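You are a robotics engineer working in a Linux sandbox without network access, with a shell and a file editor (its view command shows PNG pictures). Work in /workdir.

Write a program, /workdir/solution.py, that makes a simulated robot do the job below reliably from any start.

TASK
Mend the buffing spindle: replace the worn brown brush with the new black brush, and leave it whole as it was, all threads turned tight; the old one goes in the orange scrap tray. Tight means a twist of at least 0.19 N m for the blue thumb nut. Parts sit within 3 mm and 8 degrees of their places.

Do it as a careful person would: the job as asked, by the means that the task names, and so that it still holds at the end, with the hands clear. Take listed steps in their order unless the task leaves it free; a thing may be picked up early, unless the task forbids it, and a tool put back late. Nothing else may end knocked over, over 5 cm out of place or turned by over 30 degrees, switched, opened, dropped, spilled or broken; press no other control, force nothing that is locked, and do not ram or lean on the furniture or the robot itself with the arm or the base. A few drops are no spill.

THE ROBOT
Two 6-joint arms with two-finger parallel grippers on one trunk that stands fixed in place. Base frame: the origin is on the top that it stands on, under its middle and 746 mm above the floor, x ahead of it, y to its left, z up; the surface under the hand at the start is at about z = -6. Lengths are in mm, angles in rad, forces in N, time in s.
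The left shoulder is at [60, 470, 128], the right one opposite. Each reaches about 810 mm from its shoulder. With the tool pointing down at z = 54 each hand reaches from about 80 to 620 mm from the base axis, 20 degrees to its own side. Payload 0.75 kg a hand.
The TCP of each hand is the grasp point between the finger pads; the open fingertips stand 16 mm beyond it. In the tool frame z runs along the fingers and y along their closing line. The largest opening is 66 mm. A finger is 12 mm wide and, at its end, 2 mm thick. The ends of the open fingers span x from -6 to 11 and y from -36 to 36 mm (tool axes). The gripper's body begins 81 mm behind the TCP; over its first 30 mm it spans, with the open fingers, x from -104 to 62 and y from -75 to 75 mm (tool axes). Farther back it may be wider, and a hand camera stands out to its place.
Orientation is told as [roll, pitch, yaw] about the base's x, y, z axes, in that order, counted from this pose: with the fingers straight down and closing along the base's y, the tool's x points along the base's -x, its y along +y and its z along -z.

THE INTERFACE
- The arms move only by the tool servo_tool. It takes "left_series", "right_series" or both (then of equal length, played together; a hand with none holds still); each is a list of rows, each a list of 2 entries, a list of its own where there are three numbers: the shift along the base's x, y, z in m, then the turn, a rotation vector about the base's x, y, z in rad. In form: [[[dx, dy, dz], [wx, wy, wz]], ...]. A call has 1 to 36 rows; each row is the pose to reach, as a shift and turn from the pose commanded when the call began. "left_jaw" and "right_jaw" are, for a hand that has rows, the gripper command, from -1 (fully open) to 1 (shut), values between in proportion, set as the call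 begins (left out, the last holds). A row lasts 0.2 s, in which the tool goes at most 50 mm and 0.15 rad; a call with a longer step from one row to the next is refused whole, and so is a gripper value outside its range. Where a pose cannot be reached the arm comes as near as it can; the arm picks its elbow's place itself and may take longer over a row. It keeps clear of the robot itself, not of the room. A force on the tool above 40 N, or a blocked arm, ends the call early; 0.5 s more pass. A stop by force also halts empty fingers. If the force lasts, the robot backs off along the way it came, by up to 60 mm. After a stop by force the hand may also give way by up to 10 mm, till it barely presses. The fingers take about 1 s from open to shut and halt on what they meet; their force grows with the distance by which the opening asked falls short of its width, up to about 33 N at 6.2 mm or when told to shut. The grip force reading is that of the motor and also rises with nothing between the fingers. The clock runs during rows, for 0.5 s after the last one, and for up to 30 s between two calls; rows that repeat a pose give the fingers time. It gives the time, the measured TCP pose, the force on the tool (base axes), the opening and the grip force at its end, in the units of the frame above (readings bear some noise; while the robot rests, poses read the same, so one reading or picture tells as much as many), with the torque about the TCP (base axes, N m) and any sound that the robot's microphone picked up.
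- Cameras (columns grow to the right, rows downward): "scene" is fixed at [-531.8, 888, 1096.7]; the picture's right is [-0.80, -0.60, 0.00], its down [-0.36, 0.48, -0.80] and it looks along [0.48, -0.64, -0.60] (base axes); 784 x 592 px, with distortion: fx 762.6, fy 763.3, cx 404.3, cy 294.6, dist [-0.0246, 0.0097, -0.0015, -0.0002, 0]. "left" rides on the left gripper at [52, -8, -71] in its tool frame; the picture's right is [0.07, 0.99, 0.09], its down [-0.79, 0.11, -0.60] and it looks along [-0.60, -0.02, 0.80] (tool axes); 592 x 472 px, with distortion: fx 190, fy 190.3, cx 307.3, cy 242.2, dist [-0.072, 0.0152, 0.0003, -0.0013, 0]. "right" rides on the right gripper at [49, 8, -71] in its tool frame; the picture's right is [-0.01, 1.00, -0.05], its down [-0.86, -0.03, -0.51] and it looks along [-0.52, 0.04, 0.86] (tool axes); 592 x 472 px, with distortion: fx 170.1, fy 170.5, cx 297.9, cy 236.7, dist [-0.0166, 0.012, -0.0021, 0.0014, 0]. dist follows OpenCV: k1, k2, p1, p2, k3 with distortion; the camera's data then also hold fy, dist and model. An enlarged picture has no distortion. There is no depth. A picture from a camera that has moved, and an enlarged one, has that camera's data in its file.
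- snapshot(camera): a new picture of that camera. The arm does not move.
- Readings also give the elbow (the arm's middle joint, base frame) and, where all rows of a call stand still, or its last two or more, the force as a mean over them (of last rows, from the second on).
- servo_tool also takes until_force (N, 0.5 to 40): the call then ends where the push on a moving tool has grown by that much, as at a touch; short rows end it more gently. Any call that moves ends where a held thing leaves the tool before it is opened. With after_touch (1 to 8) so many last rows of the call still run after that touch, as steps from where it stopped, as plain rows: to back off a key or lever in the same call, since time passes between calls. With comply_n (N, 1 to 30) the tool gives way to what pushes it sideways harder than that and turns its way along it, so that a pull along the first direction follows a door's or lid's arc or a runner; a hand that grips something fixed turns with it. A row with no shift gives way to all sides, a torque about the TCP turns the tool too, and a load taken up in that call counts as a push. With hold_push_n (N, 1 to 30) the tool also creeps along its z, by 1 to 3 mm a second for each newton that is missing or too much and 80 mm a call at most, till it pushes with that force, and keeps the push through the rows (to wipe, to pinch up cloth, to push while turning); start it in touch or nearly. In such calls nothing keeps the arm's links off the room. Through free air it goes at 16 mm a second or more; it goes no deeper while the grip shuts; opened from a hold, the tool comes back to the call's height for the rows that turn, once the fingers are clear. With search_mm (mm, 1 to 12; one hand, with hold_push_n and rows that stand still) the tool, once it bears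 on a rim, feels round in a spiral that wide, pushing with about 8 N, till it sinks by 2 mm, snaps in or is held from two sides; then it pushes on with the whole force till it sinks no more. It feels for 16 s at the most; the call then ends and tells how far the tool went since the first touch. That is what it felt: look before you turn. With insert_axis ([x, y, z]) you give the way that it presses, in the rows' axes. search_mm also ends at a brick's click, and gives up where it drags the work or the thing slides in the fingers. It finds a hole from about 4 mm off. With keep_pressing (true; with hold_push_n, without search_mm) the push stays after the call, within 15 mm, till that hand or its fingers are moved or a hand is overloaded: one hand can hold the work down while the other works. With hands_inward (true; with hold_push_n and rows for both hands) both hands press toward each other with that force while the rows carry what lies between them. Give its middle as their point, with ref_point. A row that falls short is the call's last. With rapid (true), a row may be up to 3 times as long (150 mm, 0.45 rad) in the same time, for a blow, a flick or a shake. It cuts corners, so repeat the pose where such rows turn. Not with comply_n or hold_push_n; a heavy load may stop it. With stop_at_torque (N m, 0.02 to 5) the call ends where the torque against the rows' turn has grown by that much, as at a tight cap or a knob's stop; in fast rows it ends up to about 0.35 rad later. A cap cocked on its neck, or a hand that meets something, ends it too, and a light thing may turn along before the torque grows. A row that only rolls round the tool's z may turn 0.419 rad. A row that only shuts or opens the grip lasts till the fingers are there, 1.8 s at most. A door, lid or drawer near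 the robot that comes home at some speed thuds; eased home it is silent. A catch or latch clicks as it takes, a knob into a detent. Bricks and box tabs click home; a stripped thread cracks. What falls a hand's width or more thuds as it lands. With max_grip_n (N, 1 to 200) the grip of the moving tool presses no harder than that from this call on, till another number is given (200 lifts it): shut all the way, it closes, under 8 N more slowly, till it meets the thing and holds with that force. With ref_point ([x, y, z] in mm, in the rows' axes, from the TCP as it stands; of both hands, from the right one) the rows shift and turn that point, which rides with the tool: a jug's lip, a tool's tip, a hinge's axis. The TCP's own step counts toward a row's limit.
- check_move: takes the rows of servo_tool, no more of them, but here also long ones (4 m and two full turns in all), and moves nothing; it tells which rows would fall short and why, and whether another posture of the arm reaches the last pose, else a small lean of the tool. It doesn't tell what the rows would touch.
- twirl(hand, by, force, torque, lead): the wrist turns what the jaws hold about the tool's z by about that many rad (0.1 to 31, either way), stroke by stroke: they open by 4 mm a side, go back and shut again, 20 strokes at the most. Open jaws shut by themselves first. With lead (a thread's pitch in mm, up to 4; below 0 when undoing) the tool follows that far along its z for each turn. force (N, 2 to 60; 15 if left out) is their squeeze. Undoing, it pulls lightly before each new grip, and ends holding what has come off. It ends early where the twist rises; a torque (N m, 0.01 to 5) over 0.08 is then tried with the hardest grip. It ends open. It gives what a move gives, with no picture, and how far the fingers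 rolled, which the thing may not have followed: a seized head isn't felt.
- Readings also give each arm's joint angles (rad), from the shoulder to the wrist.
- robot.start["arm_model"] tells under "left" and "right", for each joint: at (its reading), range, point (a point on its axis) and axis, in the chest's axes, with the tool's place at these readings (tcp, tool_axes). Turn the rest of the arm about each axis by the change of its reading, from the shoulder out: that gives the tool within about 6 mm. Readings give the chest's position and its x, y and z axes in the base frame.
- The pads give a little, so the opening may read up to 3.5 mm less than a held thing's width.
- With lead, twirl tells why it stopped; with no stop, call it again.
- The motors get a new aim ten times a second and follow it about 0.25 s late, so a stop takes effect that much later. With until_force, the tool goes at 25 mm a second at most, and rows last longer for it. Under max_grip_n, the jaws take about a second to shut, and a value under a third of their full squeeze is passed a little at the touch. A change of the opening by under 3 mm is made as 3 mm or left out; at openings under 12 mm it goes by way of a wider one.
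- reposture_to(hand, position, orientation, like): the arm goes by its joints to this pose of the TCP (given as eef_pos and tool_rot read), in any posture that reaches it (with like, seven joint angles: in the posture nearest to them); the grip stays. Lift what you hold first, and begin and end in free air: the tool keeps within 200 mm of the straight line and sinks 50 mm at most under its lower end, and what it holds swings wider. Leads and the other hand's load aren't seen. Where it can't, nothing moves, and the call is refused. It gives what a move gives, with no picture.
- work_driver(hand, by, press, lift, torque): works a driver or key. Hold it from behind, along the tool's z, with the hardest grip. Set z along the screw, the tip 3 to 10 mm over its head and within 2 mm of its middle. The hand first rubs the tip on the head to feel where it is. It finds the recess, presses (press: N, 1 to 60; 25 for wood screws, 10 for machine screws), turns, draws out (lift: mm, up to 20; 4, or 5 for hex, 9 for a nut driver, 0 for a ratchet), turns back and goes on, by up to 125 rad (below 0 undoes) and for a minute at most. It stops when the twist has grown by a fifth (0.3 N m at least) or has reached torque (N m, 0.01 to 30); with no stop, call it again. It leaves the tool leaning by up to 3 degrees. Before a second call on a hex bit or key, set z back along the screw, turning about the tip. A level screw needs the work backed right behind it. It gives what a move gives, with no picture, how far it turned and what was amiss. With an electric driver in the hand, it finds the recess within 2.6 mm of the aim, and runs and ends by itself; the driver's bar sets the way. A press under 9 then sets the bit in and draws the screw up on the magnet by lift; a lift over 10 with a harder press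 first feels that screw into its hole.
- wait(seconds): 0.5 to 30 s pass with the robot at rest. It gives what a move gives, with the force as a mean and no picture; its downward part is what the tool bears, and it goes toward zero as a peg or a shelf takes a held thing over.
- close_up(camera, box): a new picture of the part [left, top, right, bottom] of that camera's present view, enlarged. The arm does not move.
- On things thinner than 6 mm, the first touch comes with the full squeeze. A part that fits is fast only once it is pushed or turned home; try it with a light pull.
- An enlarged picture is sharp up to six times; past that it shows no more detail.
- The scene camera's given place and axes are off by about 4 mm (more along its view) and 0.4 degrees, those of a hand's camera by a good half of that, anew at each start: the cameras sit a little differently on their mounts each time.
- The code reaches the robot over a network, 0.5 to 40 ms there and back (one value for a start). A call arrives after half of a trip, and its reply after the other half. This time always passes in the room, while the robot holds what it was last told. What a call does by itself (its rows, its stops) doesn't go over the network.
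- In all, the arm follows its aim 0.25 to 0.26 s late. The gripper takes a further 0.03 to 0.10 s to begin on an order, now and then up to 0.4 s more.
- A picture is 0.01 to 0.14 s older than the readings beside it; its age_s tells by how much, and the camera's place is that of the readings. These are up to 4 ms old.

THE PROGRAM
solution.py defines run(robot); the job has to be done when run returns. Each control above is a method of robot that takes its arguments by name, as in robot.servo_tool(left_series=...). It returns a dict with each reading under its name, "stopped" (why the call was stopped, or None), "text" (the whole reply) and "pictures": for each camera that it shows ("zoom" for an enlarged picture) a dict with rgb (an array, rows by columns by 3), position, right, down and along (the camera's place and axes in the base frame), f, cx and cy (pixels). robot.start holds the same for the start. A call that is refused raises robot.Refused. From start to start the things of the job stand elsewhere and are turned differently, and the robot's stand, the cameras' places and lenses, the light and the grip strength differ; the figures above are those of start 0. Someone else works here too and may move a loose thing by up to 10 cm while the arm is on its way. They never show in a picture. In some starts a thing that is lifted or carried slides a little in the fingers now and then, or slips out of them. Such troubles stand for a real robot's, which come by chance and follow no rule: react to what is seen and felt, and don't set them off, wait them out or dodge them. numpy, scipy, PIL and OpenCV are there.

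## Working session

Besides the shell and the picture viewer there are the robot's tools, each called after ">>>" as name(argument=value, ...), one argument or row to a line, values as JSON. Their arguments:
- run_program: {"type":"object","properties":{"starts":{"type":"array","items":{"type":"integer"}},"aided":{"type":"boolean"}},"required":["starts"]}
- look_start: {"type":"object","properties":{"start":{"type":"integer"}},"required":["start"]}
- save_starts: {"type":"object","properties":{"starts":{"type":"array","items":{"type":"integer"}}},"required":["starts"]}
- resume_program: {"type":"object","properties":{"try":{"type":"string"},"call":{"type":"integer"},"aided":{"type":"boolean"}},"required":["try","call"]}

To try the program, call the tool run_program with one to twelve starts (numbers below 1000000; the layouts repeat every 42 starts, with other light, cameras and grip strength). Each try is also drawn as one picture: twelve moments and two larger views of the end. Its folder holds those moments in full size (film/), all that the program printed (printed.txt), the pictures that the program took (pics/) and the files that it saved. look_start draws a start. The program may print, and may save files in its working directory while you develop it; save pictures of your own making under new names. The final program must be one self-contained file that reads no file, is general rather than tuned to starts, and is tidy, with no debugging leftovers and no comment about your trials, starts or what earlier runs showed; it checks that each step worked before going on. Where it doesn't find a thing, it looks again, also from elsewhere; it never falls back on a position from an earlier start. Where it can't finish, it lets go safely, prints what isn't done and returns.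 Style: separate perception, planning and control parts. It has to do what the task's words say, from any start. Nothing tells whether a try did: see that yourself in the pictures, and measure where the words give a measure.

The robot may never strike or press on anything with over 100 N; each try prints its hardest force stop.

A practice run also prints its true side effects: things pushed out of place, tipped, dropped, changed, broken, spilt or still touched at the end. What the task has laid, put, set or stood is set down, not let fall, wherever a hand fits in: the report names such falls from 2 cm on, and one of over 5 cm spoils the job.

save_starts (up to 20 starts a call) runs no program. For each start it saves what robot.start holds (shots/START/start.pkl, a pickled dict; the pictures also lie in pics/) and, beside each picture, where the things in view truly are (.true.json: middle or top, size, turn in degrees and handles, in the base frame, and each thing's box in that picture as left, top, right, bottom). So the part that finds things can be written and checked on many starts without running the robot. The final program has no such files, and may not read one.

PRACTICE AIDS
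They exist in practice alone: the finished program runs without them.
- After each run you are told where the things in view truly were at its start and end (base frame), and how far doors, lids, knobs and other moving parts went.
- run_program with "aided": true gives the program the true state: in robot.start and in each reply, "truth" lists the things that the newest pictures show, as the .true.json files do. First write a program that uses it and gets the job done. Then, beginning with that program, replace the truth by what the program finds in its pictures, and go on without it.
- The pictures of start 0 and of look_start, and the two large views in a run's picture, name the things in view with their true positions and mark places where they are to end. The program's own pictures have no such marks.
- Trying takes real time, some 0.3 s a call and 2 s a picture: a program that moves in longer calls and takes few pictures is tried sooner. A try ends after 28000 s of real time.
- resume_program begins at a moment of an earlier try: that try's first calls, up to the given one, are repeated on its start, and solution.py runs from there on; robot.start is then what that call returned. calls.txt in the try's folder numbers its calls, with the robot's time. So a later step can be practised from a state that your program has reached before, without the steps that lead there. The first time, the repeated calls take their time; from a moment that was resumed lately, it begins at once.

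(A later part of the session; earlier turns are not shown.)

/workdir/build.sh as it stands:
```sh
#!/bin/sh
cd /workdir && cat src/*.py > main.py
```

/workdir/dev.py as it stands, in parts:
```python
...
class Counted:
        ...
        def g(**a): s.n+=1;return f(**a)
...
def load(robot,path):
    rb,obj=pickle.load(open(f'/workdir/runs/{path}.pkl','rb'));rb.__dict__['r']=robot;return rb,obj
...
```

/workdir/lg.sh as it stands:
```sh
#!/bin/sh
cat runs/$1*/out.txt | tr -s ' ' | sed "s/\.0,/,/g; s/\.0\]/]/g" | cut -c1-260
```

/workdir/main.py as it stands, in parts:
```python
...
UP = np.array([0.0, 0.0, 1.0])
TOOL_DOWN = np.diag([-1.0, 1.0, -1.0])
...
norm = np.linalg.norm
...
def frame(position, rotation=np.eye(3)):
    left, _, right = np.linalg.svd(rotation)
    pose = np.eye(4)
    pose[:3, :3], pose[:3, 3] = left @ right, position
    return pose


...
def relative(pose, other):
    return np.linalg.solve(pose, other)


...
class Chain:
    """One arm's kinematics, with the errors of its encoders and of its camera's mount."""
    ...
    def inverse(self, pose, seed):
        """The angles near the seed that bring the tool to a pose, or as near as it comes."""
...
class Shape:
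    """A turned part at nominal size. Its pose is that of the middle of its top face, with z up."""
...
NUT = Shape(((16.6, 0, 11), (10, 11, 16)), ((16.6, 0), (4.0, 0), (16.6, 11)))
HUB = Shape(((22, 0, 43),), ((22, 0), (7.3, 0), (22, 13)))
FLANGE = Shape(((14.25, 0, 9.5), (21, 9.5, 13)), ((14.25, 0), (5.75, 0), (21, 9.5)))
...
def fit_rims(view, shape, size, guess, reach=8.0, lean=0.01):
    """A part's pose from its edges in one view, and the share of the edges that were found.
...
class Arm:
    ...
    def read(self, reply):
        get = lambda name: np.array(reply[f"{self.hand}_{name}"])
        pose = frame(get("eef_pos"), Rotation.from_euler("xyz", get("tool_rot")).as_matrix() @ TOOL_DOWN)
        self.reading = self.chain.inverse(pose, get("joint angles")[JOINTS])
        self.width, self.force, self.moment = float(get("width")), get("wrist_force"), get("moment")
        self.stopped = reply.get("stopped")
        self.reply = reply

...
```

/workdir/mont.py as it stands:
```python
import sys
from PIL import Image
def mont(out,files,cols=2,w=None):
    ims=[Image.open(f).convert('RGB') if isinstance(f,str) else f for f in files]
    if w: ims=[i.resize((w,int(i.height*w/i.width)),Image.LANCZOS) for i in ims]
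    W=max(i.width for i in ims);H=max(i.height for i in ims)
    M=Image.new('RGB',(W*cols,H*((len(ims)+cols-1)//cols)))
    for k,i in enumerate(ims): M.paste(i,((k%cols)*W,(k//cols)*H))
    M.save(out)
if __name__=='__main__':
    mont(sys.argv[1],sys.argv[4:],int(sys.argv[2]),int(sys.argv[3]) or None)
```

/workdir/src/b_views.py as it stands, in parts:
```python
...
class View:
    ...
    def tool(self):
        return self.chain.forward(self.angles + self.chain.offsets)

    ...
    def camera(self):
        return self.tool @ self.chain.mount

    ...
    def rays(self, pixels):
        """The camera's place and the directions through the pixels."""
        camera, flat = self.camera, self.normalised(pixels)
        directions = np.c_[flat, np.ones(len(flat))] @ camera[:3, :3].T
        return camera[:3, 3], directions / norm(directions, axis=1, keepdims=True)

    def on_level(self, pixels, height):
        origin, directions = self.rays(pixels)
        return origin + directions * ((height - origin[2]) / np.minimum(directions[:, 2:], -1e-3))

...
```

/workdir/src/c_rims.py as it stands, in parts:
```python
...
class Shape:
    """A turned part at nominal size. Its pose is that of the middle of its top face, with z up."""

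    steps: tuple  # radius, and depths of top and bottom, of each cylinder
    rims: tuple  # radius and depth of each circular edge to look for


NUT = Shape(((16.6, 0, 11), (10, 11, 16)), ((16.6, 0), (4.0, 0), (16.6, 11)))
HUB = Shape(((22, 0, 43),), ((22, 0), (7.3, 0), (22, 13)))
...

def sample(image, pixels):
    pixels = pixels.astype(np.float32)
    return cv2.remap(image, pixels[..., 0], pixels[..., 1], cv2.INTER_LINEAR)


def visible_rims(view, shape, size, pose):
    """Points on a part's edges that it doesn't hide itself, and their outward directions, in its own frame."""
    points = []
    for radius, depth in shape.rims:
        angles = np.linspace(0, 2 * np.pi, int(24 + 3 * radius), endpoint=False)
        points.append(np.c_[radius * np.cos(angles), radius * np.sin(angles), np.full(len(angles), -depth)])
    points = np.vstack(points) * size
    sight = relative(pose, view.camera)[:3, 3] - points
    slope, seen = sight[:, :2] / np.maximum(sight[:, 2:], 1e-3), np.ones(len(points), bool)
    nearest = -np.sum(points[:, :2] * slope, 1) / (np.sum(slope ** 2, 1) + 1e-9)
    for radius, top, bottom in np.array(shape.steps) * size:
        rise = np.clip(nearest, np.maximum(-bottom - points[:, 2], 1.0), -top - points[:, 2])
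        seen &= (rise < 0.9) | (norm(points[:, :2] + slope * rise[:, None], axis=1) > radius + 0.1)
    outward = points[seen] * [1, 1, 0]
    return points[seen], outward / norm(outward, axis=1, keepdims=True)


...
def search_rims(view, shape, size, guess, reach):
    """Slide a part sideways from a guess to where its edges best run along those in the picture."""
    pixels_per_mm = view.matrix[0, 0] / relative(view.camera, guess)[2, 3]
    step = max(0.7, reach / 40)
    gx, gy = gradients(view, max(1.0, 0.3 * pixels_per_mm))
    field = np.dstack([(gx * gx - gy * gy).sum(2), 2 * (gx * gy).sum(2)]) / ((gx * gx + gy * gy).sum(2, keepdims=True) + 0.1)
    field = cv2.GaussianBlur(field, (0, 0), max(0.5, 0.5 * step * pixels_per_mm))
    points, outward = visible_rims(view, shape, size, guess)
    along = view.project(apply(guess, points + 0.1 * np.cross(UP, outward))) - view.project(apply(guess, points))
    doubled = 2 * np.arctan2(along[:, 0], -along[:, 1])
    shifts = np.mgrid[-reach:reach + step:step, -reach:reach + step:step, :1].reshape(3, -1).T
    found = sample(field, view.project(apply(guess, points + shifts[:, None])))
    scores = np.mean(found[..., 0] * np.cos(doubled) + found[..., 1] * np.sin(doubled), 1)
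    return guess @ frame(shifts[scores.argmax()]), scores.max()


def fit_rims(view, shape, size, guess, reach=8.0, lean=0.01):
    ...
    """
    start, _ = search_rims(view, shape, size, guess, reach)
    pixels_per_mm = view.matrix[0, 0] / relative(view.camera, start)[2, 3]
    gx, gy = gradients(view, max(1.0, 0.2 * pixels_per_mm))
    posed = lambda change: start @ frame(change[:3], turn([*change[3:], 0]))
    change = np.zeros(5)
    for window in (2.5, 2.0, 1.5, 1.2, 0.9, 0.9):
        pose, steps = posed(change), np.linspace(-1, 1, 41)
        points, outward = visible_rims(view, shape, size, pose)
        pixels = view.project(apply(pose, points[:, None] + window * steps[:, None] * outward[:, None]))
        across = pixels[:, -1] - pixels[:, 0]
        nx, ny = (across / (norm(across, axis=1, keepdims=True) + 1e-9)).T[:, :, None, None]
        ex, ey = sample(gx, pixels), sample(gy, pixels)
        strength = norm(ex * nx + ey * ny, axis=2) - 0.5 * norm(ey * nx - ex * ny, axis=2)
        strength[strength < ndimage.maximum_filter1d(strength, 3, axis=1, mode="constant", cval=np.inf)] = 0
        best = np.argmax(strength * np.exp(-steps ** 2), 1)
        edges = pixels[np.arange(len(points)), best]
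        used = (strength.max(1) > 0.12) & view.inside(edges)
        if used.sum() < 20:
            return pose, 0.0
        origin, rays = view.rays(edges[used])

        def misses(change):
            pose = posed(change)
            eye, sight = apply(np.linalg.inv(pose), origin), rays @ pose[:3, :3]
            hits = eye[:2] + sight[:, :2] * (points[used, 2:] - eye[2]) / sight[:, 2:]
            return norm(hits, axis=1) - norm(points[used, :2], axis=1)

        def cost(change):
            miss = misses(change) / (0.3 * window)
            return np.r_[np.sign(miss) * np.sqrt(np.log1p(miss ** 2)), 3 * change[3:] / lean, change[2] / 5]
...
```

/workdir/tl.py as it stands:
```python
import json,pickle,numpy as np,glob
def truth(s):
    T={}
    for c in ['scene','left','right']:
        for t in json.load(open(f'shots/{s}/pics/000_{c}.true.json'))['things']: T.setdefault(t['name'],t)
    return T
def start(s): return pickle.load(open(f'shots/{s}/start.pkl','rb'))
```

```bash
cd /workdir && python mont.py v/m.jpg 4 440 runs/018_start8/z*.jpg && ./lg.sh 018 | tail -42
```

```text
 nut [206.7 37.4 142.4] 0.9473684210526315 in hand [ 2.3 0.2 -4.6]
turn 213.0 [207. 40.5 137.7] tilt [0.1 0.6] q6 2.79 lag [-3 7 -8 -2 25 -6] F [-1.7 7. 1.1] Mz -0.03 w 31.4 22.5 ('mb nut', [206, 41, 134], 165, 0)
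back 217.5 [205.9 39.7 137.8] tilt [-0.1 0.4] q6 -2.80 lag [-2 7 -8 1 23 3] F [-0.9 3.7 -1.1] Mz 0.03 w 48.5 0.0 ('mb nut', [206, 41, 134], 165, 0)
 nut [206.4 37.9 142.4] 0.9473684210526315 in hand [ 1.9 0.5 -4.8]
turn 222.4 [207. 40.4 137.9] tilt [0.1 0.5] q6 2.79 lag [-3 6 -7 -2 23 -9] F [-0.9 4.3 2.9] Mz 0.0 w 32.2 22.8 ('mb nut', [206, 41, 134], 125, 0)
back 227.0 [205.9 39.9 138.2] tilt [-0.1 0.4] q6 -2.80 lag [-2 5 -7 1 22 1] F [-1.1 6.6 -3. ] Mz -0.04 w 48.1 0.0 ('mb nut', [206, 41, 134], 125, 0)
 nut [206.6 37.7 142.6] 0.9398496240601504 in hand [ 2. 0.5 -4.5]
turn 232.0 [206.9 39.6 138.1] tilt [0.2 0.4] q6 2.80 lag [-2 6 -8 -3 22 -4] F [0.3 0.4 1.9] Mz -0.03 w 32.6 22.3 ('mb nut', [206, 41, 134], 85, 0)
back 236.5 [206.3 40.2 138.1] tilt [0.1 0.6] q6 -2.80 lag [-1 7 -9 -4 26 3] F [-0.6 2.3 -0.1] Mz 0.01 w 48.5 0.0 ('mb nut', [206, 41, 134], 85, 0)
 nut [206.7 37.9 142.4] 0.9624060150375939 in hand [ 2.4 1.2 -4.5]
turn 239.7 [205.6 37.3 138.6] tilt [ 0.1 -0.2] q6 -1.01 lag [ 0 7 -10 2 16 -12] F [ 1.3 -2.7 0.8] Mz 0.02 w 32.6 23.0 ('mb nut', [206, 42, 135], -171, 0)
lift 243.8 [205.1 38.6 165.6] tilt [-0.2 0.5] q6 -0.01 lag [ -1 27 -7 6 19 -13] F [-0.4 0.8 -4.2] Mz -0.02 w 32.6 23.0 ('pindle', [206, 42, 66], -144, 0) ('mb nut', [204, 44, 162], -114, 1)
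 in hand nut [ 1.6 0.3 -3.9] [-0.1 -0.1] 0.9624060150375939
over 248.4 [190.5 201.8 27.1] tilt [ 0.3 -0.5] q6 0.01 lag [ -3 -13 -6 0 23 -1] F [ 1.7 -1.7 2.8] Mz -0.03 w 32.6 22.5 ('mb nut', [187, 206, 23], -105, 0)
down 251.5 [189.4 201.1 12.9] tilt [ 0.1 -0.1] q6 0.01 lag [ -2 -36 -7 -1 44 0] F [-3.8 6.2 29.7] Mz 0.19 w 32.6 23.1 ('mb nut', [186, 205, 8], -106, 0)
open 252.6 [184.4 198.6 12.9] tilt [-0.3 -0.4] q6 0.02 lag [ 10 -36 -6 12 42 5] F [-7.9 6.8 34.2] Mz 0.25 w 43.7 0.1 ('mb nut', [184, 204, 4], -105, 0)
 pnut [186.4 201.7 13. ] err [-3.6 1.7 1.1] scale [99.7 99.3 99.8] miss [0.4 0.2 0.4] 1.0
 flange [206.7 38.4 119.3] err [0. 0.3 0. ] scale [98.3 96.1 98.5] miss [0.2 0.3 0.3] 0.9020618556701031
CHECKPOINT nutoff call 143
at 296.6 [207.3 37.4 126.4] tilt [ 0.1 -0.2] q6 0.01 lag [-2 2 -9 3 15 -5] F [ 0.5 -1.2 2.5] Mz 0.01 w 38.1 0.1 ('flange', [206, 42, 112], -144, 0)
shut 297.7 [207.2 37.5 126.2] tilt [ 0. -0.1] q6 0.01 lag [ -2 4 -10 3 17 -3] F [0.4 1.2 0.4] Mz -0.04 w 24.8 33.3 ('pindle', [206, 42, 66], -144, 0) ('flange', [206, 41, 113], -138, 0)
lift 303.2 [206.3 38.5 167.9] tilt [-0.3 0.4] q6 0.01 lag [-2 27 -5 4 19 -7] F [ 0.1 -3.2 -3.7] Mz -0.03 w 24.8 32.7 ('pindle', [206, 42, 66], -144, 0) ('flange', [205, 42, 154], -138, 1)
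 in hand flange [-0. 0.5 8. ] [-1.1 0.4] 0.585635359116022
over 308.4 [148.9 262.8 36.2] tilt [-0.1 -0.3] q6 0.01 lag [ -5 -17 -10 5 33 -5] F [1.4 0.9 3.3] Mz -0.04 w 24.8 33.3 ('flange', [146, 265, 22], -134, 0)
down 311.5 [148.9 259.8 16.4] tilt [ 0.2 -0.2] q6 0.02 lag [ 2 -26 -8 3 35 3] F [-1.6 1.5 12.2] Mz 0.11 w 24.8 33.4 ('flange', [146, 262, 3], -134, 0)
open 312.6 [148.8 259.5 16.1] tilt [ 0.2 -0.4] q6 0.01 lag [ 2 -26 -7 4 31 -2] F [-1.9 0.2 11.1] Mz 0.04 w 36.6 0.0 ('flange', [150, 264, 3], -134, 0)
 pflange [157.3 264.7 9.4] err [7.3 4.7 0.5] scale [98.5 95.9 98.4] miss [0.2 0.3 0.4] 0.8556701030927835
 worn [206.5 38.7 106.4] err [-0.2 0.5 -0.1] scale [98.4 96.1 98.3] miss [0.4 0.3 0.4] 0.8343949044585988
CHECKPOINT flangeoff call 178
at 357.1 [206.9 38.3 111.7] tilt [0. 0.] q6 -0.00 lag [ -2 2 -12 4 21 -16] F [0.6 0.5 2. ] Mz -0.03 w 53.6 0.1 (' brush', [206, 42, 85], -143, 0)
shut 358.4 [206.9 38.3 111.3] tilt [0. 0.] q6 0.01 lag [ -2 2 -12 4 21 -7] F [ 0. -1.9 3.5] Mz 0.01 w 40.0 32.5 ('pindle', [206, 42, 66], -144, 0) (' brush', [206, 42, 85], -143, 0)
lift 361.5 [206.4 38.6 136.4] tilt [-0.1 0.4] q6 0.00 lag [ -1 29 -5 3 15 -10] F [ 2. -7.5 -1.9] Mz -0.03 w 40.0 32.2 ('pindle', [206, 42, 66], -144, 0) (' brush', [206, 42, 110], -144, 0)
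lift 364.8 [206.1 39.3 170. ] tilt [-0.1 0.3] q6 0.01 lag [ 0 29 -1 3 16 -7] F [ 0.2 -2.1 -4.9] Mz 0.0 w 40.0 32.3 ('pindle', [206, 42, 66], -144, 0) (' brush', [205, 43, 144], -143, 0)
lift 367.9 [206.6 37.9 202.2] tilt [0.2 0. ] q6 0.01 lag [ 2 27 -5 1 18 -7] F [ 0.4 0.7 -4.4] Mz -0.01 w 40.0 33.5 ('pindle', [206, 42, 66], -144, 0) (' brush', [206, 42, 176], -143, 1)
 in hand worn [-0.6 0.5 5.2] [-2.8 0.5] 0.852760736196319
over 372.5 [328.4 132.4 61.1] tilt [ 0.1 -0.1] q6 0.01 lag [-2 -5 -4 3 19 4] F [ 1.2 -0.5 2.5] Mz 0.03 w 40.0 32.9 (' brush', [327, 136, 33], -123, 1)
down 375.4 [330. 130.6 45.4] tilt [ 0.1 -0.2] q6 0.01 lag [ -3 -14 -3 3 23 3] F [-2.4 2.7 10.4] Mz 0.11 w 40.0 33.1 (' brush', [328, 134, 18], -124, 0)
open 376.6 [328.6 128.6 44.4] tilt [ 0.2 -0.2] q6 0.01 lag [ 2 -11 -4 3 20 2] F [-2. 0. 7.9] Mz 0.12 w 51.8 0.0 (' brush', [329, 134, 18], -124, 0)
 pworn [330.5 131. 40.9] err [0.5 1. 2.4] scale [96.2 97.5 97.9] miss [0.5 0.5 0.2] 0.8867924528301887
 spacer [206.7 38.9 64.6] err [0.1 0.8 0.5] scale [98. 96.5 98.4] miss [0.2 0.1 0.2] 0.7181818181818181
 tip [206.5 38.1 136.3] err [-0.1 -0. 0.3] scale [100.2 95.2 118.8] miss [0.2 0.6 0.4] 1.0
CHECKPOINT bare call 222
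```

View /workdir/v/m.jpg

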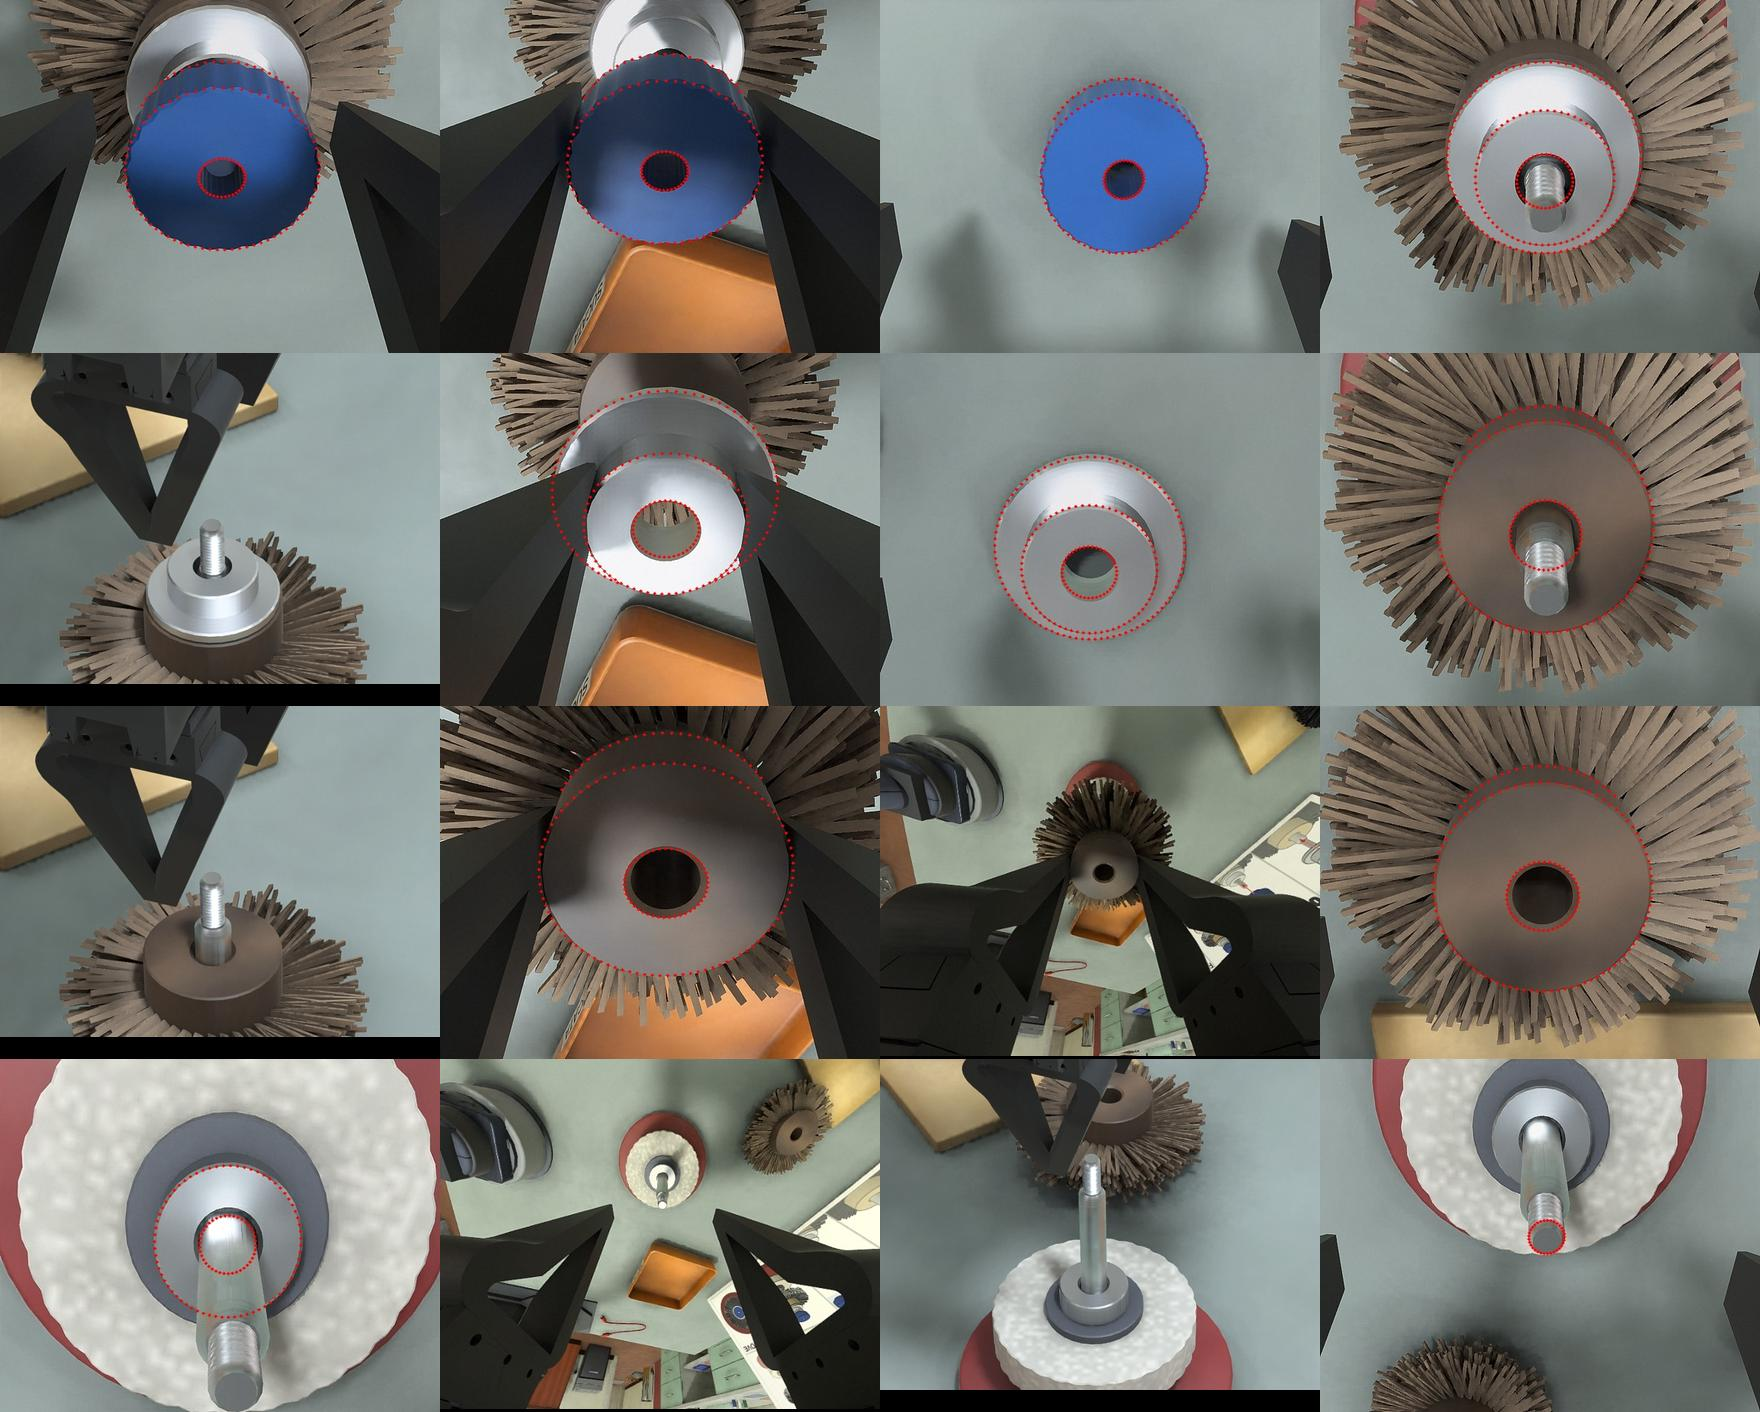

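```bash
cd /workdir && cat > t6.py <<'E'
from dev import *
rb,(arms,T,size,top,p,st)=pickle.load(open('runs/018_start8/bare.pkl','rb'))
print(size,[ (k[-8:],t.get('size')) for k,t in T.items()])
np.set_printoptions(precision=2)
for name,shape,c in (('pnut',NUT,[186.4,201.7,13]),('flange',FLANGE,[206.7,38.4,119.3]),('pflange',FLANGE,[157.3,264.7,9.4]),('worn',HUB,[206.5,38.7,106.4]),('pworn',HUB,[330.5,131,40.9]),('spacer',Shape(((15,0,12),),((15,0),(5.75,0))),[206.7,38.9,64.6])):
    for v in pickle.load(open(f'runs/018_start8/v_{name}.pkl','rb')):
        pose,q=fit_rims(v,shape,size,frame(c),3,0.01);e,m,pts=fit_rims.dbg
        out=[]
        for r,d in shape.rims:
            s=(abs(norm(pts[:,:2],axis=1)-r*size)<0.01)&(abs(pts[:,2]+d*size)<0.01)
            w=v.on_level(e[s],c[2]-d*size)[:,:2]
            f=least_squares(lambda x:norm(w-x[:2],axis=1)-x[2],[c[0],c[1],r*size],loss='cauchy',f_scale=0.15)
            out.append('%s r%.2f sd%.2f'%(f.x[:2]-c[:2],f.x[2]/size,np.median(abs(f.fun))))
        print(name,'f %.0f'%v.matrix[0,0],v.matrix[:2,2],v.rgb.shape,'camz %.1f'%v.camera[2,3],'%.2f'%q,*out)
E
python t6.py
```

```text
0.9859154929577465 [(' spindle', [123.0, 123.0, 140.0]), ('ng wheel', [90.0, 90.0, 28.0]), ('ck brush', [95.0, 95.0, 43.0]), ('p flange', [41.0, 41.0, 13.0]), ('humb nut', [34.0, 34.0, 16.0]), ('wn brush', [95.0, 95.0, 43.0]), ('scrap', [165.0, 143.0]), ('sh board', [121.0, 121.0, 21.0]), ('rap tray', [171.0, 149.0, 32.0]), ('leaflet', [420.0, 193.0, 265.0]), ('red plug', [11.0, 11.0, 46.0]), ('red lead', None)]
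pnut f 836 [269.3 408.9] (476, 592, 3) camz 125.8 0.99 [ 0.34 -0.43] r16.59 sd0.16 [-0.01 -0.46] r4.00 sd0.02 [ 0.4  -0.31] r16.27 sd0.15
pnut f 830 [323.  421.8] (476, 592, 3) camz 126.5 0.96 [ 0.22 -0.02] r16.36 sd0.13 [0.2  0.12] r4.01 sd0.02 [0.23 0.46] r16.39 sd0.10
pnut f 803 [274.  454.3] (476, 592, 3) camz 125.9 1.00 [-0.25  0.16] r16.58 sd0.11 [-0.2   0.38] r4.00 sd0.03 [-0.19  0.26] r16.46 sd0.08
flange f 909 [292.9 493.8] (476, 592, 3) camz 249.1 0.91 [-0.2  -0.24] r14.15 sd0.03 [-0.36 -0.22] r6.06 sd0.03 [-0.02 -0.06] r20.57 sd0.06
flange f 915 [290.7 495.7] (476, 592, 3) camz 249.7 0.90 [ 0.33 -0.02] r13.56 sd0.03 [ 0.38 -0.08] r6.07 sd0.03 [ 0.39 -0.11] r20.29 sd0.03
flange f 902 [290.8 494.3] (476, 592, 3) camz 248.8 0.90 [-0.26  0.33] r14.16 sd0.07 [-0.18  0.43] r6.09 sd0.03 [-0.28  0.26] r20.71 sd0.04
pflange f 916 [277.6 502.7] (476, 592, 3) camz 140.4 0.84 [-0.01 -0.22] r14.10 sd0.04 [-0.21 -0.21] r6.08 sd0.02 [0.02 0.05] r20.46 sd0.13
pflange f 930 [299.6 486.2] (476, 592, 3) camz 140.9 0.87 [ 0.3 -0. ] r13.55 sd0.03 [ 0.34 -0.06] r6.08 sd0.02 [ 0.35 -0.03] r20.21 sd0.02
pflange f 916 [295.2 509.1] (476, 592, 3) camz 140.4 0.86 [-0.19  0.2 ] r13.97 sd0.11 [-0.19  0.59] r6.09 sd0.03 [-0.41  0.32] r20.65 sd0.10
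worn f 966 [292.7 533.1] (476, 592, 3) camz 246.8 0.76 [-0.32 -0.45] r21.33 sd0.12 [-0.13 -0.51] r7.22 sd0.03 [ 0.01 -0.47] r21.84 sd0.06
worn f 958 [295. 538.] (476, 592, 3) camz 246.5 0.81 [0.26 0.04] r21.11 sd0.05 [0.26 0.02] r7.22 sd0.04 [ 0.34 -0.04] r22.06 sd0.02
worn f 966 [288.2 533.1] (476, 592, 3) camz 246.3 0.84 [-0.3   0.29] r21.60 sd0.07 [-0.15  0.41] r7.24 sd0.03 [-0.9  -0.41] r21.02 sd0.05
pworn f 883 [276.  469.5] (476, 592, 3) camz 162.5 0.74 [ 0.12 -0.47] r21.07 sd0.09 [-0.3  -0.56] r6.88 sd0.12 [-0.51 -0.7 ] r22.31 sd0.00
pworn f 890 [295.  460.7] (476, 592, 3) camz 164.0 0.87 [0.2  0.45] r21.33 sd0.15 [0.43 0.16] r7.20 sd0.03 [-0.1   0.75] r21.25 sd0.06
pworn f 883 [288.8 482.3] (476, 592, 3) camz 163.3 0.89 [-0.19 -0.01] r21.48 sd0.05 [-0.09  0.2 ] r7.21 sd0.02 [-0.55 -0.96] r20.81 sd0.08
spacer f 1200 [283.7 697.3] (476, 592, 3) camz 247.6 0.77 [ 0.14 -0.06] r14.71 sd0.11 [-0.19 -0.37] r5.70 sd0.07
spacer f 1200 [306.7 714.7] (476, 592, 3) camz 247.7 0.67 [ 0.14 -0.02] r14.46 sd0.03 [-0.12 -0.16] r5.90 sd0.14
spacer f 1189 [281. 713.] (476, 592, 3) camz 246.9 0.72 [-0.08  0.24] r14.72 sd0.11 [-0.06  0.31] r5.86 sd0.12
```

```bash
cd /workdir && python - <<'E'
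import re
s=open('src/c_rims.py').read()
s=s.replace('''    rims: tuple  # radius and depth of each circular edge to look for''','''    rims: tuple  # radius, depth and half the bevel of each circular edge to look for''')
s=s[:s.index('NUT = Shape')]+'''NUT = Shape(((16.6, 0, 11), (10, 11, 16)), ((16.55, 0, 0), (4.0, 0, 0), (16.55, 11, 0)))
HUB = Shape(((21.45, 0, 43),), ((21.45, 0.35, 0.35), (7.22, 0, 0), (21.8, 13, 0)))
FLANGE = Shape(((13.9, 0, 9.5), (20.6, 9.5, 13)), ((13.9, 0.35, 0.35), (6.08, 0, 0), (20.6, 9.85, 0.35)))
'''+s[s.index('\n\ndef sample'):]
s=s.replace('''    """Points on a part's edges that it doesn't hide itself, and their outward directions, in its own frame."""
    points = []
    for radius, depth in shape.rims:
        angles = np.linspace(0, 2 * np.pi, int(24 + 3 * radius), endpoint=False)
        points.append(np.c_[radius * np.cos(angles), radius * np.sin(angles), np.full(len(angles), -depth)])
    points = np.vstack(points) * size
''','''    """Points on a part's edges that it doesn't hide itself, their outward directions and their bevels."""
    table = size * np.array([(radius * np.cos(angle), radius * np.sin(angle), -depth, bevel)
                             for radius, depth, bevel in shape.rims
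                             for angle in np.linspace(0, 2 * np.pi, int(24 + 3 * radius), endpoint=False)])
    points, bevels = table[:, :3], table[:, 3]
''')
s=s.replace("outward / norm(outward, axis=1, keepdims=True)\n","outward / norm(outward, axis=1, keepdims=True), bevels[seen]\n")
s=s.replace("points, outward = visible_rims(view, shape, size, guess)","points, outward, _ = visible_rims(view, shape, size, guess)")
s=s.replace("points, outward = visible_rims(view, shape, size, pose)","points, outward, bevels = visible_rims(view, shape, size, pose)")
s=s.replace('''            hits = eye[:2] + sight[:, :2] * (points[used, 2:] - eye[2]) / sight[:, 2:]
            return norm(hits, axis=1) - norm(points[used, :2], axis=1)
''','''            hits = eye[:2] + sight[:, :2] * ((points[used, 2] - sides - eye[2]) / sight[:, 2])[..., None]
            inner, outer = norm(hits, axis=2) - norm(points[used, :2], axis=1) - sides
            return np.where(np.abs(inner) < np.abs(outer), inner, outer)
''')
s=s.replace('''        origin, rays = view.rays(edges[used])
''','''        origin, rays = view.rays(edges[used])
        sides = np.outer([-1, 1], bevels[used]) * (window < 2)  # either border of a bevel may show
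''')
open('src/c_rims.py','w').write(s)
E
./build.sh; cat > t6.py <<'E'
from dev import *
rb,(arms,T,size,top,p,st)=pickle.load(open('runs/018_start8/bare.pkl','rb'))
np.set_printoptions(precision=2)
SP=Shape(((14.7,0,12),),((14.72,0.28,0.28),))
ims=[]
def dr(v):
    im=v.rgb.copy();e,m,pts=fit_rims.dbg
    for u,k in zip(e,m): cv2.circle(im,tuple(np.round(u*16).astype(int).tolist()),20,(0,255,0) if abs(k)<0.12 else (255,0,0) if k>0 else (0,0,255),-1,cv2.LINE_AA,4)
    ims.append(Image.fromarray(im))
for name,shape,c in (('pnut',NUT,[186.4,201.7,13]),('flange',FLANGE,[206.7,38.4,119.3]),('pflange',FLANGE,[157.3,264.7,9.4]),('worn',HUB,[206.5,38.7,106.4]),('pworn',HUB,[330.5,131,40.9]),('spacer',SP,[206.7,38.9,64.6])):
    for v in pickle.load(open(f'runs/018_start8/v_{name}.pkl','rb')):
        pose,q=fit_rims(v,shape,size,frame(c),3,0.1)
        print(name,pose[:3,3]-c,np.degrees(pose[:2,2]),'%.2f'%q)
        if name=='worn': dr(v)
for name,shape,z in (('nut',NUT,-4),('flange',FLANGE,7),('worn',HUB,5)):
    v=pickle.load(open(f'runs/018_start8/h_{name}.pkl','rb'))
    for dz in (-4,0,4):
        n,q=fit_rims(v,shape,size,v.tool@frame([0,0,z+dz],TOOL_DOWN),5,0.1);h=relative(v.tool,n);print('   in hand',name,h[:3,3],np.degrees(h[:2,2]),q)
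        if dz==0: dr(v)
mont('v/m.jpg',ims,3)
E
python t6.py
```

```text
pnut [ 0.08 -0.46 -0.01] [-0.6  -0.28] 1.00
pnut [ 0.24 -0.11 -0.33] [-0.3  -2.04] 1.00
pnut [-0.28  0.22  0.12] [-0.22 -0.17] 1.00
flange [-0.58 -0.16 -0.36] [-0.19  0.18] 0.95
flange [ 0.38 -0.1  -0.1 ] [0.17 0.27] 0.96
flange [-0.07  0.62 -0.39] [-0.04 -0.15] 0.95
pflange [-0.25 -0.19 -0.15] [ 0.3 -0.5] 1.00
pflange [ 1.19 -1.34 -4.57] [-1.64  1.53] 1.00
pflange [-0.09  0.69 -0.22] [ 0.18 -0.67] 0.99
worn [-0.05 -0.53  0.29] [-0.52 -0.16] 0.90
worn [0.22 0.13 0.28] [ 0.33 -0.77] 0.93
worn [-0.16  0.41  0.07] [0.3  0.47] 0.92
pworn [-0.37 -0.61 -0.13] [-4.03 -1.12] 0.93
pworn [ 0.58  0.   -0.28] [ 0.99 -1.26] 0.82
pworn [-0.04  0.44 -0.44] [-0.12  0.67] 0.85
spacer [-0.5  -0.05 -1.53] [ 0.74 -2.34] 0.84
spacer [0.1  0.07 0.36] [ 0.15 -0.62] 0.85
spacer [-0.39 -0.01  0.44] [0.15 0.42] 0.88
   in hand nut [ 1.7   0.31 -4.08] [-0.1  -0.03] 0.9770992366412213
   in hand nut [ 1.7   0.31 -4.07] [-0.1  -0.03] 0.9770992366412213
   in hand nut [ 1.69  0.31 -4.07] [-0.08  0.01] 0.9694656488549618
   in hand flange [0.07 0.42 7.07] [-0.4   0.17] 0.8595505617977528
   in hand flange [0.06 0.42 7.1 ] [-0.41  0.14] 0.8659217877094972
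   in hand flange [0.05 0.42 7.13] [-0.48  0.14] 0.8651685393258427
   in hand worn [0.17 0.34 4.21] [-0.38 -0.19] 0.9526627218934911
   in hand worn [0.16 0.34 4.23] [-0.43 -0.12] 0.9526627218934911
   in hand worn [0.17 0.34 4.22] [-0.4  -0.09] 0.9467455621301775
```

View /workdir/v/m.jpg

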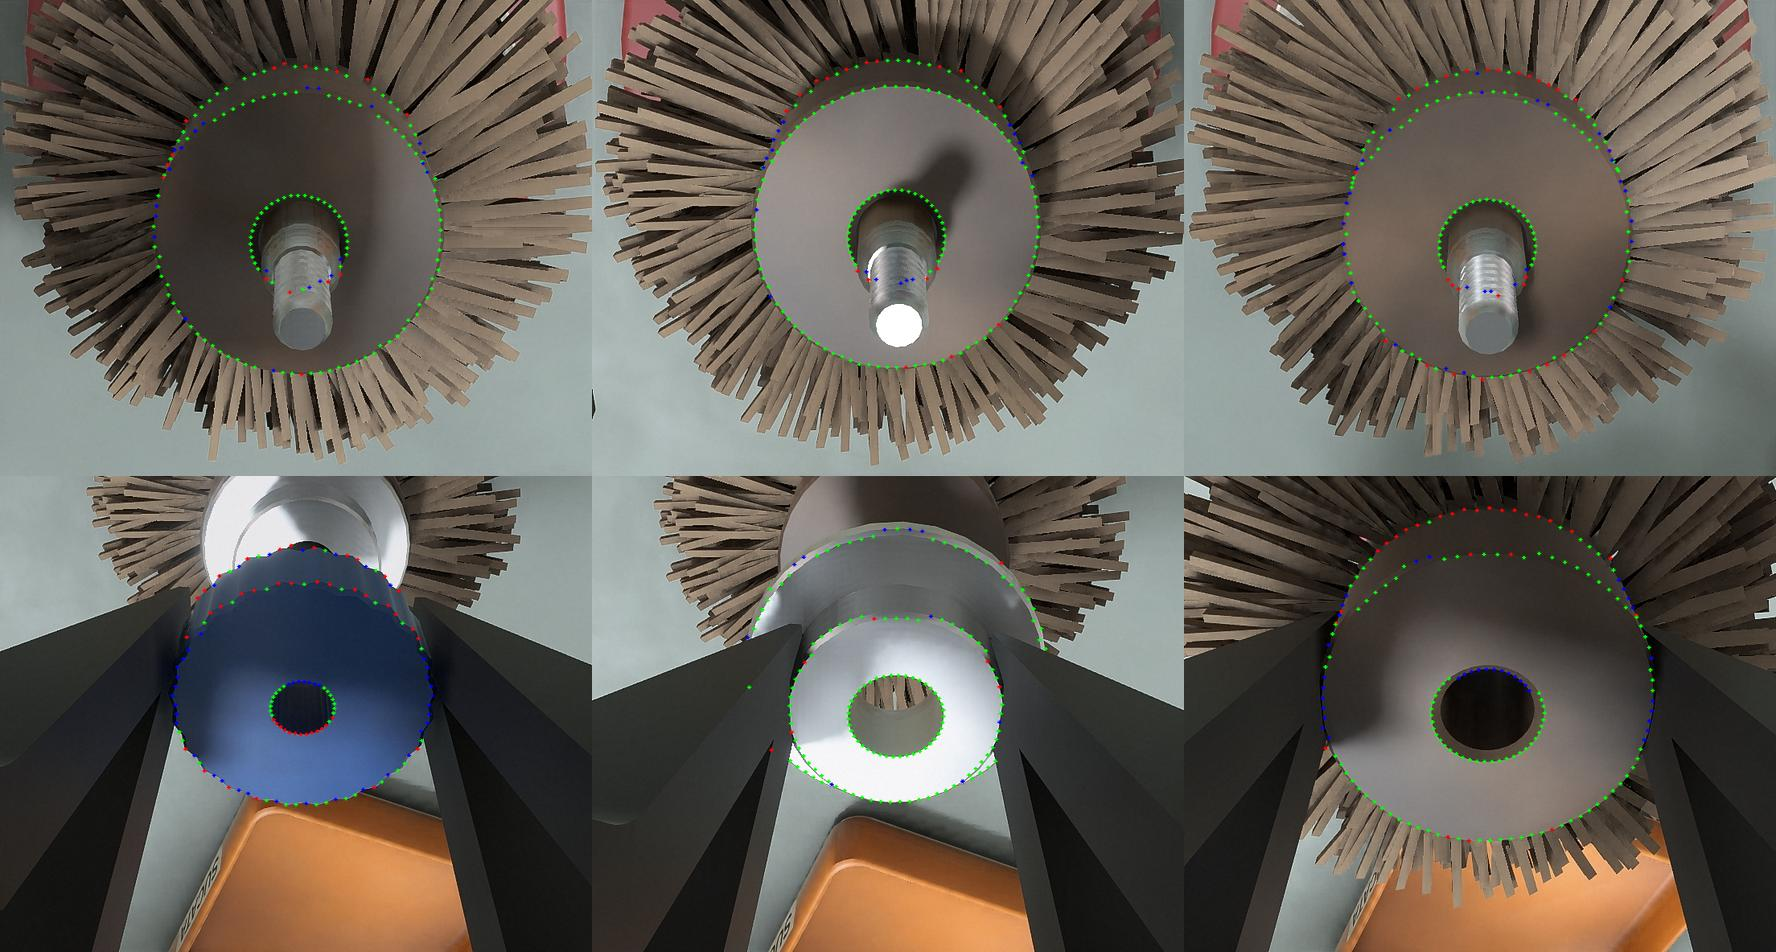

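```bash
cd /workdir && cat > t7.py <<'E'
from dev import *
from tl import *
st=start(0);c=Chain(st,'left');np.set_printoptions(precision=2);print(c.limits.T)
def pose(r,z,lean): return frame([60+r*np.cos(-1),470+r*np.sin(-1),z],Rotation.from_euler('ZYZ',[-1,-lean,0]).as_matrix()@TOOL_DOWN)
for m in (0.04,0.2,0.35):
  print('elbow',m)
  for z in (10,50,145,175,205,230):
    row=[]
    for lean in (0,.03,.1,.2,.3):
        q=c.rest
        for r in range(400,750,2):
            q=c.inverse(pose(r,z,lean),q)
            if q[2]<m or q[4]>2.17:break
        row.append('%d(%.2f)'%(r,q[4]))
    print(z,*row)
print(truth(0)['leaflet'])
rows=[]
for s in range(42):
    T=truth(s);g=lambda k:next((t for n,t in T.items() if n.endswith(k)),None)
    sp,nb,tr_,lf=[np.array(g(k)['centre'],float) for k in('spindle','black brush','tray','leaflet')]
    L=np.array([60,470]);R=np.array([60,-470])
    print(s,'sp',sp[:2].astype(int),int(norm(sp[:2]-L)),int(norm(sp[:2]-R)),'nb',int(norm(nb[:2]-L)),'tray',int(norm(tr_[:2]-R)),'leaf',lf.astype(int),g('leaflet')['yaw'],g('leaflet')['tilt'])
E
python t7.py
```

```text
[[-3.05 -1.82  0.03 -3.05 -1.83 -3.05]
 [ 3.05  1.22  3.11  3.05  2.2   3.05]]
elbow 0.04
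10 748(1.53) 618(1.75) 748(1.43) 748(1.33) 668(1.56)
50 748(1.78) 610(1.90) 748(1.39) 642(1.69) 662(1.58)
145 748(1.70) 748(1.67) 594(1.91) 614(1.81) 638(1.71)
175 748(1.73) 572(2.03) 748(1.62) 748(1.67) 748(1.46)
205 544(2.15) 558(2.09) 568(2.05) 594(1.91) 610(1.80)
230 748(1.79) 540(2.17) 748(1.91) 580(1.99) 748(1.48)
elbow 0.2
10 748(1.53) 616(1.73) 748(1.43) 748(1.33) 668(1.56)
50 594(1.77) 600(1.74) 614(1.67) 634(1.57) 662(1.58)
145 566(1.94) 572(1.91) 586(1.84) 608(1.74) 628(1.62)
175 554(1.99) 560(1.96) 574(1.89) 606(1.79) 748(1.46)
205 540(2.06) 546(2.03) 560(1.94) 592(1.83) 610(1.80)
230 526(2.09) 532(2.06) 546(1.99) 568(1.88) 590(1.77)
elbow 0.35
10 600(1.68) 606(1.65) 620(1.58) 640(1.46) 660(1.36)
50 592(1.71) 598(1.68) 612(1.60) 634(1.57) 654(1.44)
145 564(1.87) 570(1.84) 584(1.76) 606(1.68) 628(1.62)
175 552(1.93) 558(1.90) 572(1.82) 594(1.74) 616(1.66)
205 538(2.00) 544(1.97) 558(1.88) 580(1.80) 602(1.70)
230 524(2.04) 530(2.00) 544(1.92) 566(1.83) 588(1.72)
{'name': 'leaflet', 'centre': [566.0, -158.0, 126.0], 'size': [420.0, 193.0, 265.0], 'yaw': -94.0, 'tilt': 0, 'foot_top_z': [-6.0, 259.0], 'box': [202, 159, 390, 335]}
0 sp [387 -50] 614 532 nb 429 tray 279 leaf [ 566 -158  126] -94.0 0
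1 sp [274 140] 393 646 nb 292 tray 450 leaf [583 160 129] -87.0 0
2 sp [259  29] 483 537 nb 427 tray 374 leaf [589  33 126] -95.0 0
3 sp [238 -66] 564 441 nb 469 tray 229 leaf [ 509 -174  132] -88.0 0
4 sp [404  84] 517 652 nb 297 tray 444 leaf [595 159 129] -87.0 0
5 sp [406  50] 544 624 nb 393 tray 366 leaf [607   8 126] -96.0 0
6 sp [215  85] 415 576 nb 282 tray 424 leaf [534 167 130] -89.0 0
7 sp [374 108] 479 657 nb 303 tray 522 leaf [588 127 132] -83.0 0
8 sp [206  41] 453 531 nb 382 tray 383 leaf [569 -36 129] -97.0 0
9 sp [284  26] 497 544 nb 344 tray 400 leaf [555  37 123] -86.0 0
10 sp [299 124] 420 640 nb 386 tray 441 leaf [612  -9 127] -84.0 0
11 sp [342 132] 440 664 nb 280 tray 424 leaf [582 117 129] -90.0 0Traceback (most recent call last):
  File "/workdir/t7.py", line 20, in <module>
    sp,nb,tr_,lf=[np.array(g(k)['centre'],float) for k in('spindle','black brush','tray','leaflet')]
                           ~~~~^^^^^^^^^^
TypeError: 'NoneType' object is not subscriptable
```

```bash
cd /workdir && cat > t7.py <<'E'
from dev import *
from tl import *
for s in range(42):
    T=truth(s);g=lambda k:next((t for n,t in T.items() if n.endswith(k)),dict(centre=[0,0,0],yaw=0,size=[0,0,0]))
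    sp,nb,tr_,lf=[np.array(g(k)['centre'],float) for k in('spindle','black brush','tray','leaflet')]
    L=np.array([60,470]);R=np.array([60,-470]);y=np.radians(g('leaflet')['yaw']+90);n=np.array([np.cos(y),np.sin(y),0]);t=np.cross(UP,n)
    d=lambda p:'%d/%d'%((lf-p)@n,abs((lf-p)@t)-210)
    print(s,'sp',sp[:2].astype(int),int(norm(sp[:2]-L)),int(norm(sp[:2]-R)),'nb',int(norm(nb[:2]-L)),'tray',int(norm(tr_[:2]-R)),'| leaf',d(sp),d(nb),d(tr_))
E
python t7.py; python mont.py v/m.jpg 2 0 shots/{0,39,3,14}/pics/000_scene.png
```

```text
0 sp [387 -50] 614 532 nb 429 tray 279 | leaf 186/-114 268/55 271/-45
1 sp [274 140] 393 646 nb 292 tray 450 | leaf 309/-206 244/-4 271/42
2 sp [259  29] 483 537 nb 427 tray 374 | leaf 328/-177 267/-127 202/88
3 sp [238 -66] 564 441 nb 469 tray 229 | leaf 267/-92 203/36 254/-33
4 sp [404  84] 517 652 nb 297 tray 444 | leaf 194/-145 240/20 304/32
5 sp [406  50] 544 624 nb 393 tray 366 | leaf 204/-189 262/-22 301/10
6 sp [215  85] 415 576 nb 282 tray 424 | leaf 320/-133 221/-36 217/89
7 sp [374 108] 479 657 nb 303 tray 522 | leaf 214/-202 244/6 217/-41
8 sp [206  41] 453 531 nb 382 tray 383 | leaf 369/-177 218/70 239/-36
9 sp [284  26] 497 544 nb 344 tray 400 | leaf 271/-202 222/11 228/-3
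10 sp [299 124] 420 640 nb 386 tray 441 | leaf 297/-45 190/90 287/-124
11 sp [342 132] 440 664 nb 280 tray 424 | leaf 240/-195 281/0 249/52
12 sp [311 -75] 600 468 nb 459 tray 328 | leaf 74/101 -217/233 304/134
13 sp [346 -41] 585 515 nb 444 tray 292 | leaf 230/-171 200/69 263/-5
14 sp [367  66] 507 617 nb 337 tray 448 | leaf 217/-168 189/28 254/17
15 sp [298  92] 446 610 nb 330 tray 442 | leaf 307/-168 273/28 229/-4
16 sp [258  52] 462 558 nb 406 tray 375 | leaf 309/-188 172/-27 280/27
17 sp [227 -95] 589 410 nb 435 tray 259 | leaf 326/-170 222/82 265/-32
18 sp [253  21] 488 527 nb 377 tray 414 | leaf 343/-191 184/33 277/-9
19 sp [278 125] 408 633 nb 238 tray 496 | leaf 310/-199 278/24 226/44
20 sp [219  54] 445 547 nb 368 tray 422 | leaf 368/-135 211/-48 290/35
21 sp [256 -16] 524 494 nb 350 tray 374 | leaf 348/-172 299/57 247/-14
22 sp [274  82] 443 592 nb 389 tray 384 | leaf 320/-133 210/121 264/-43
23 sp [391  98] 497 657 nb 304 tray 436 | leaf 223/-182 329/-15 260/7
24 sp [353 -23] 573 534 nb 470 tray 319 | leaf 239/-178 183/-55 238/120
25 sp [329 -65] 598 486 nb 462 tray 377 | leaf 243/-125 195/55 221/-104
26 sp [396 124] 482 682 nb 318 tray 428 | leaf 207/-206 220/51 298/35
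27 sp [286  69] 460 584 nb 416 tray 375 | leaf 334/-165 189/-43 266/141
28 sp [361  68] 502 616 nb 279 tray 411 | leaf 212/-160 325/31 282/-51
29 sp [346  81] 482 620 nb 389 tray 447 | leaf 264/-130 216/80 231/-64
30 sp [258 137] 387 638 nb 331 tray 476 | leaf 333/-203 214/-20 238/44
31 sp [219 -79] 571 422 nb 415 tray 298 | leaf 362/-156 281/82 261/-61
32 sp [362 -33] 586 531 nb 494 tray 326 | leaf 235/-122 179/-123 261/123
33 sp [354  87] 482 629 nb 287 tray 393 | leaf 229/-177 285/-30 264/95
34 sp [404  52] 541 625 nb 372 tray 390 | leaf 209/-155 311/-129 246/113
35 sp [326 -15] 553 527 nb 382 tray 400 | leaf 274/-199 195/14 260/24
36 sp [298 126] 418 641 nb 307 tray 437 | leaf 292/-180 264/-11 248/43
37 sp [363  73] 499 621 nb 390 tray 424 | leaf 262/-91 255/65 264/-79
38 sp [ 334 -107] 638 454 nb 521 tray 238 | leaf 218/-190 205/-47 280/18
39 sp [384   1] 570 571 nb 411 tray 378 | leaf 230/-66 257/-170 266/159
40 sp [233 -52] 549 452 nb 445 tray 278 | leaf 328/-109 210/85 284/-77
41 sp [368  54] 517 607 nb 281 tray 397 | leaf 202/-208 332/-11 248/19
```

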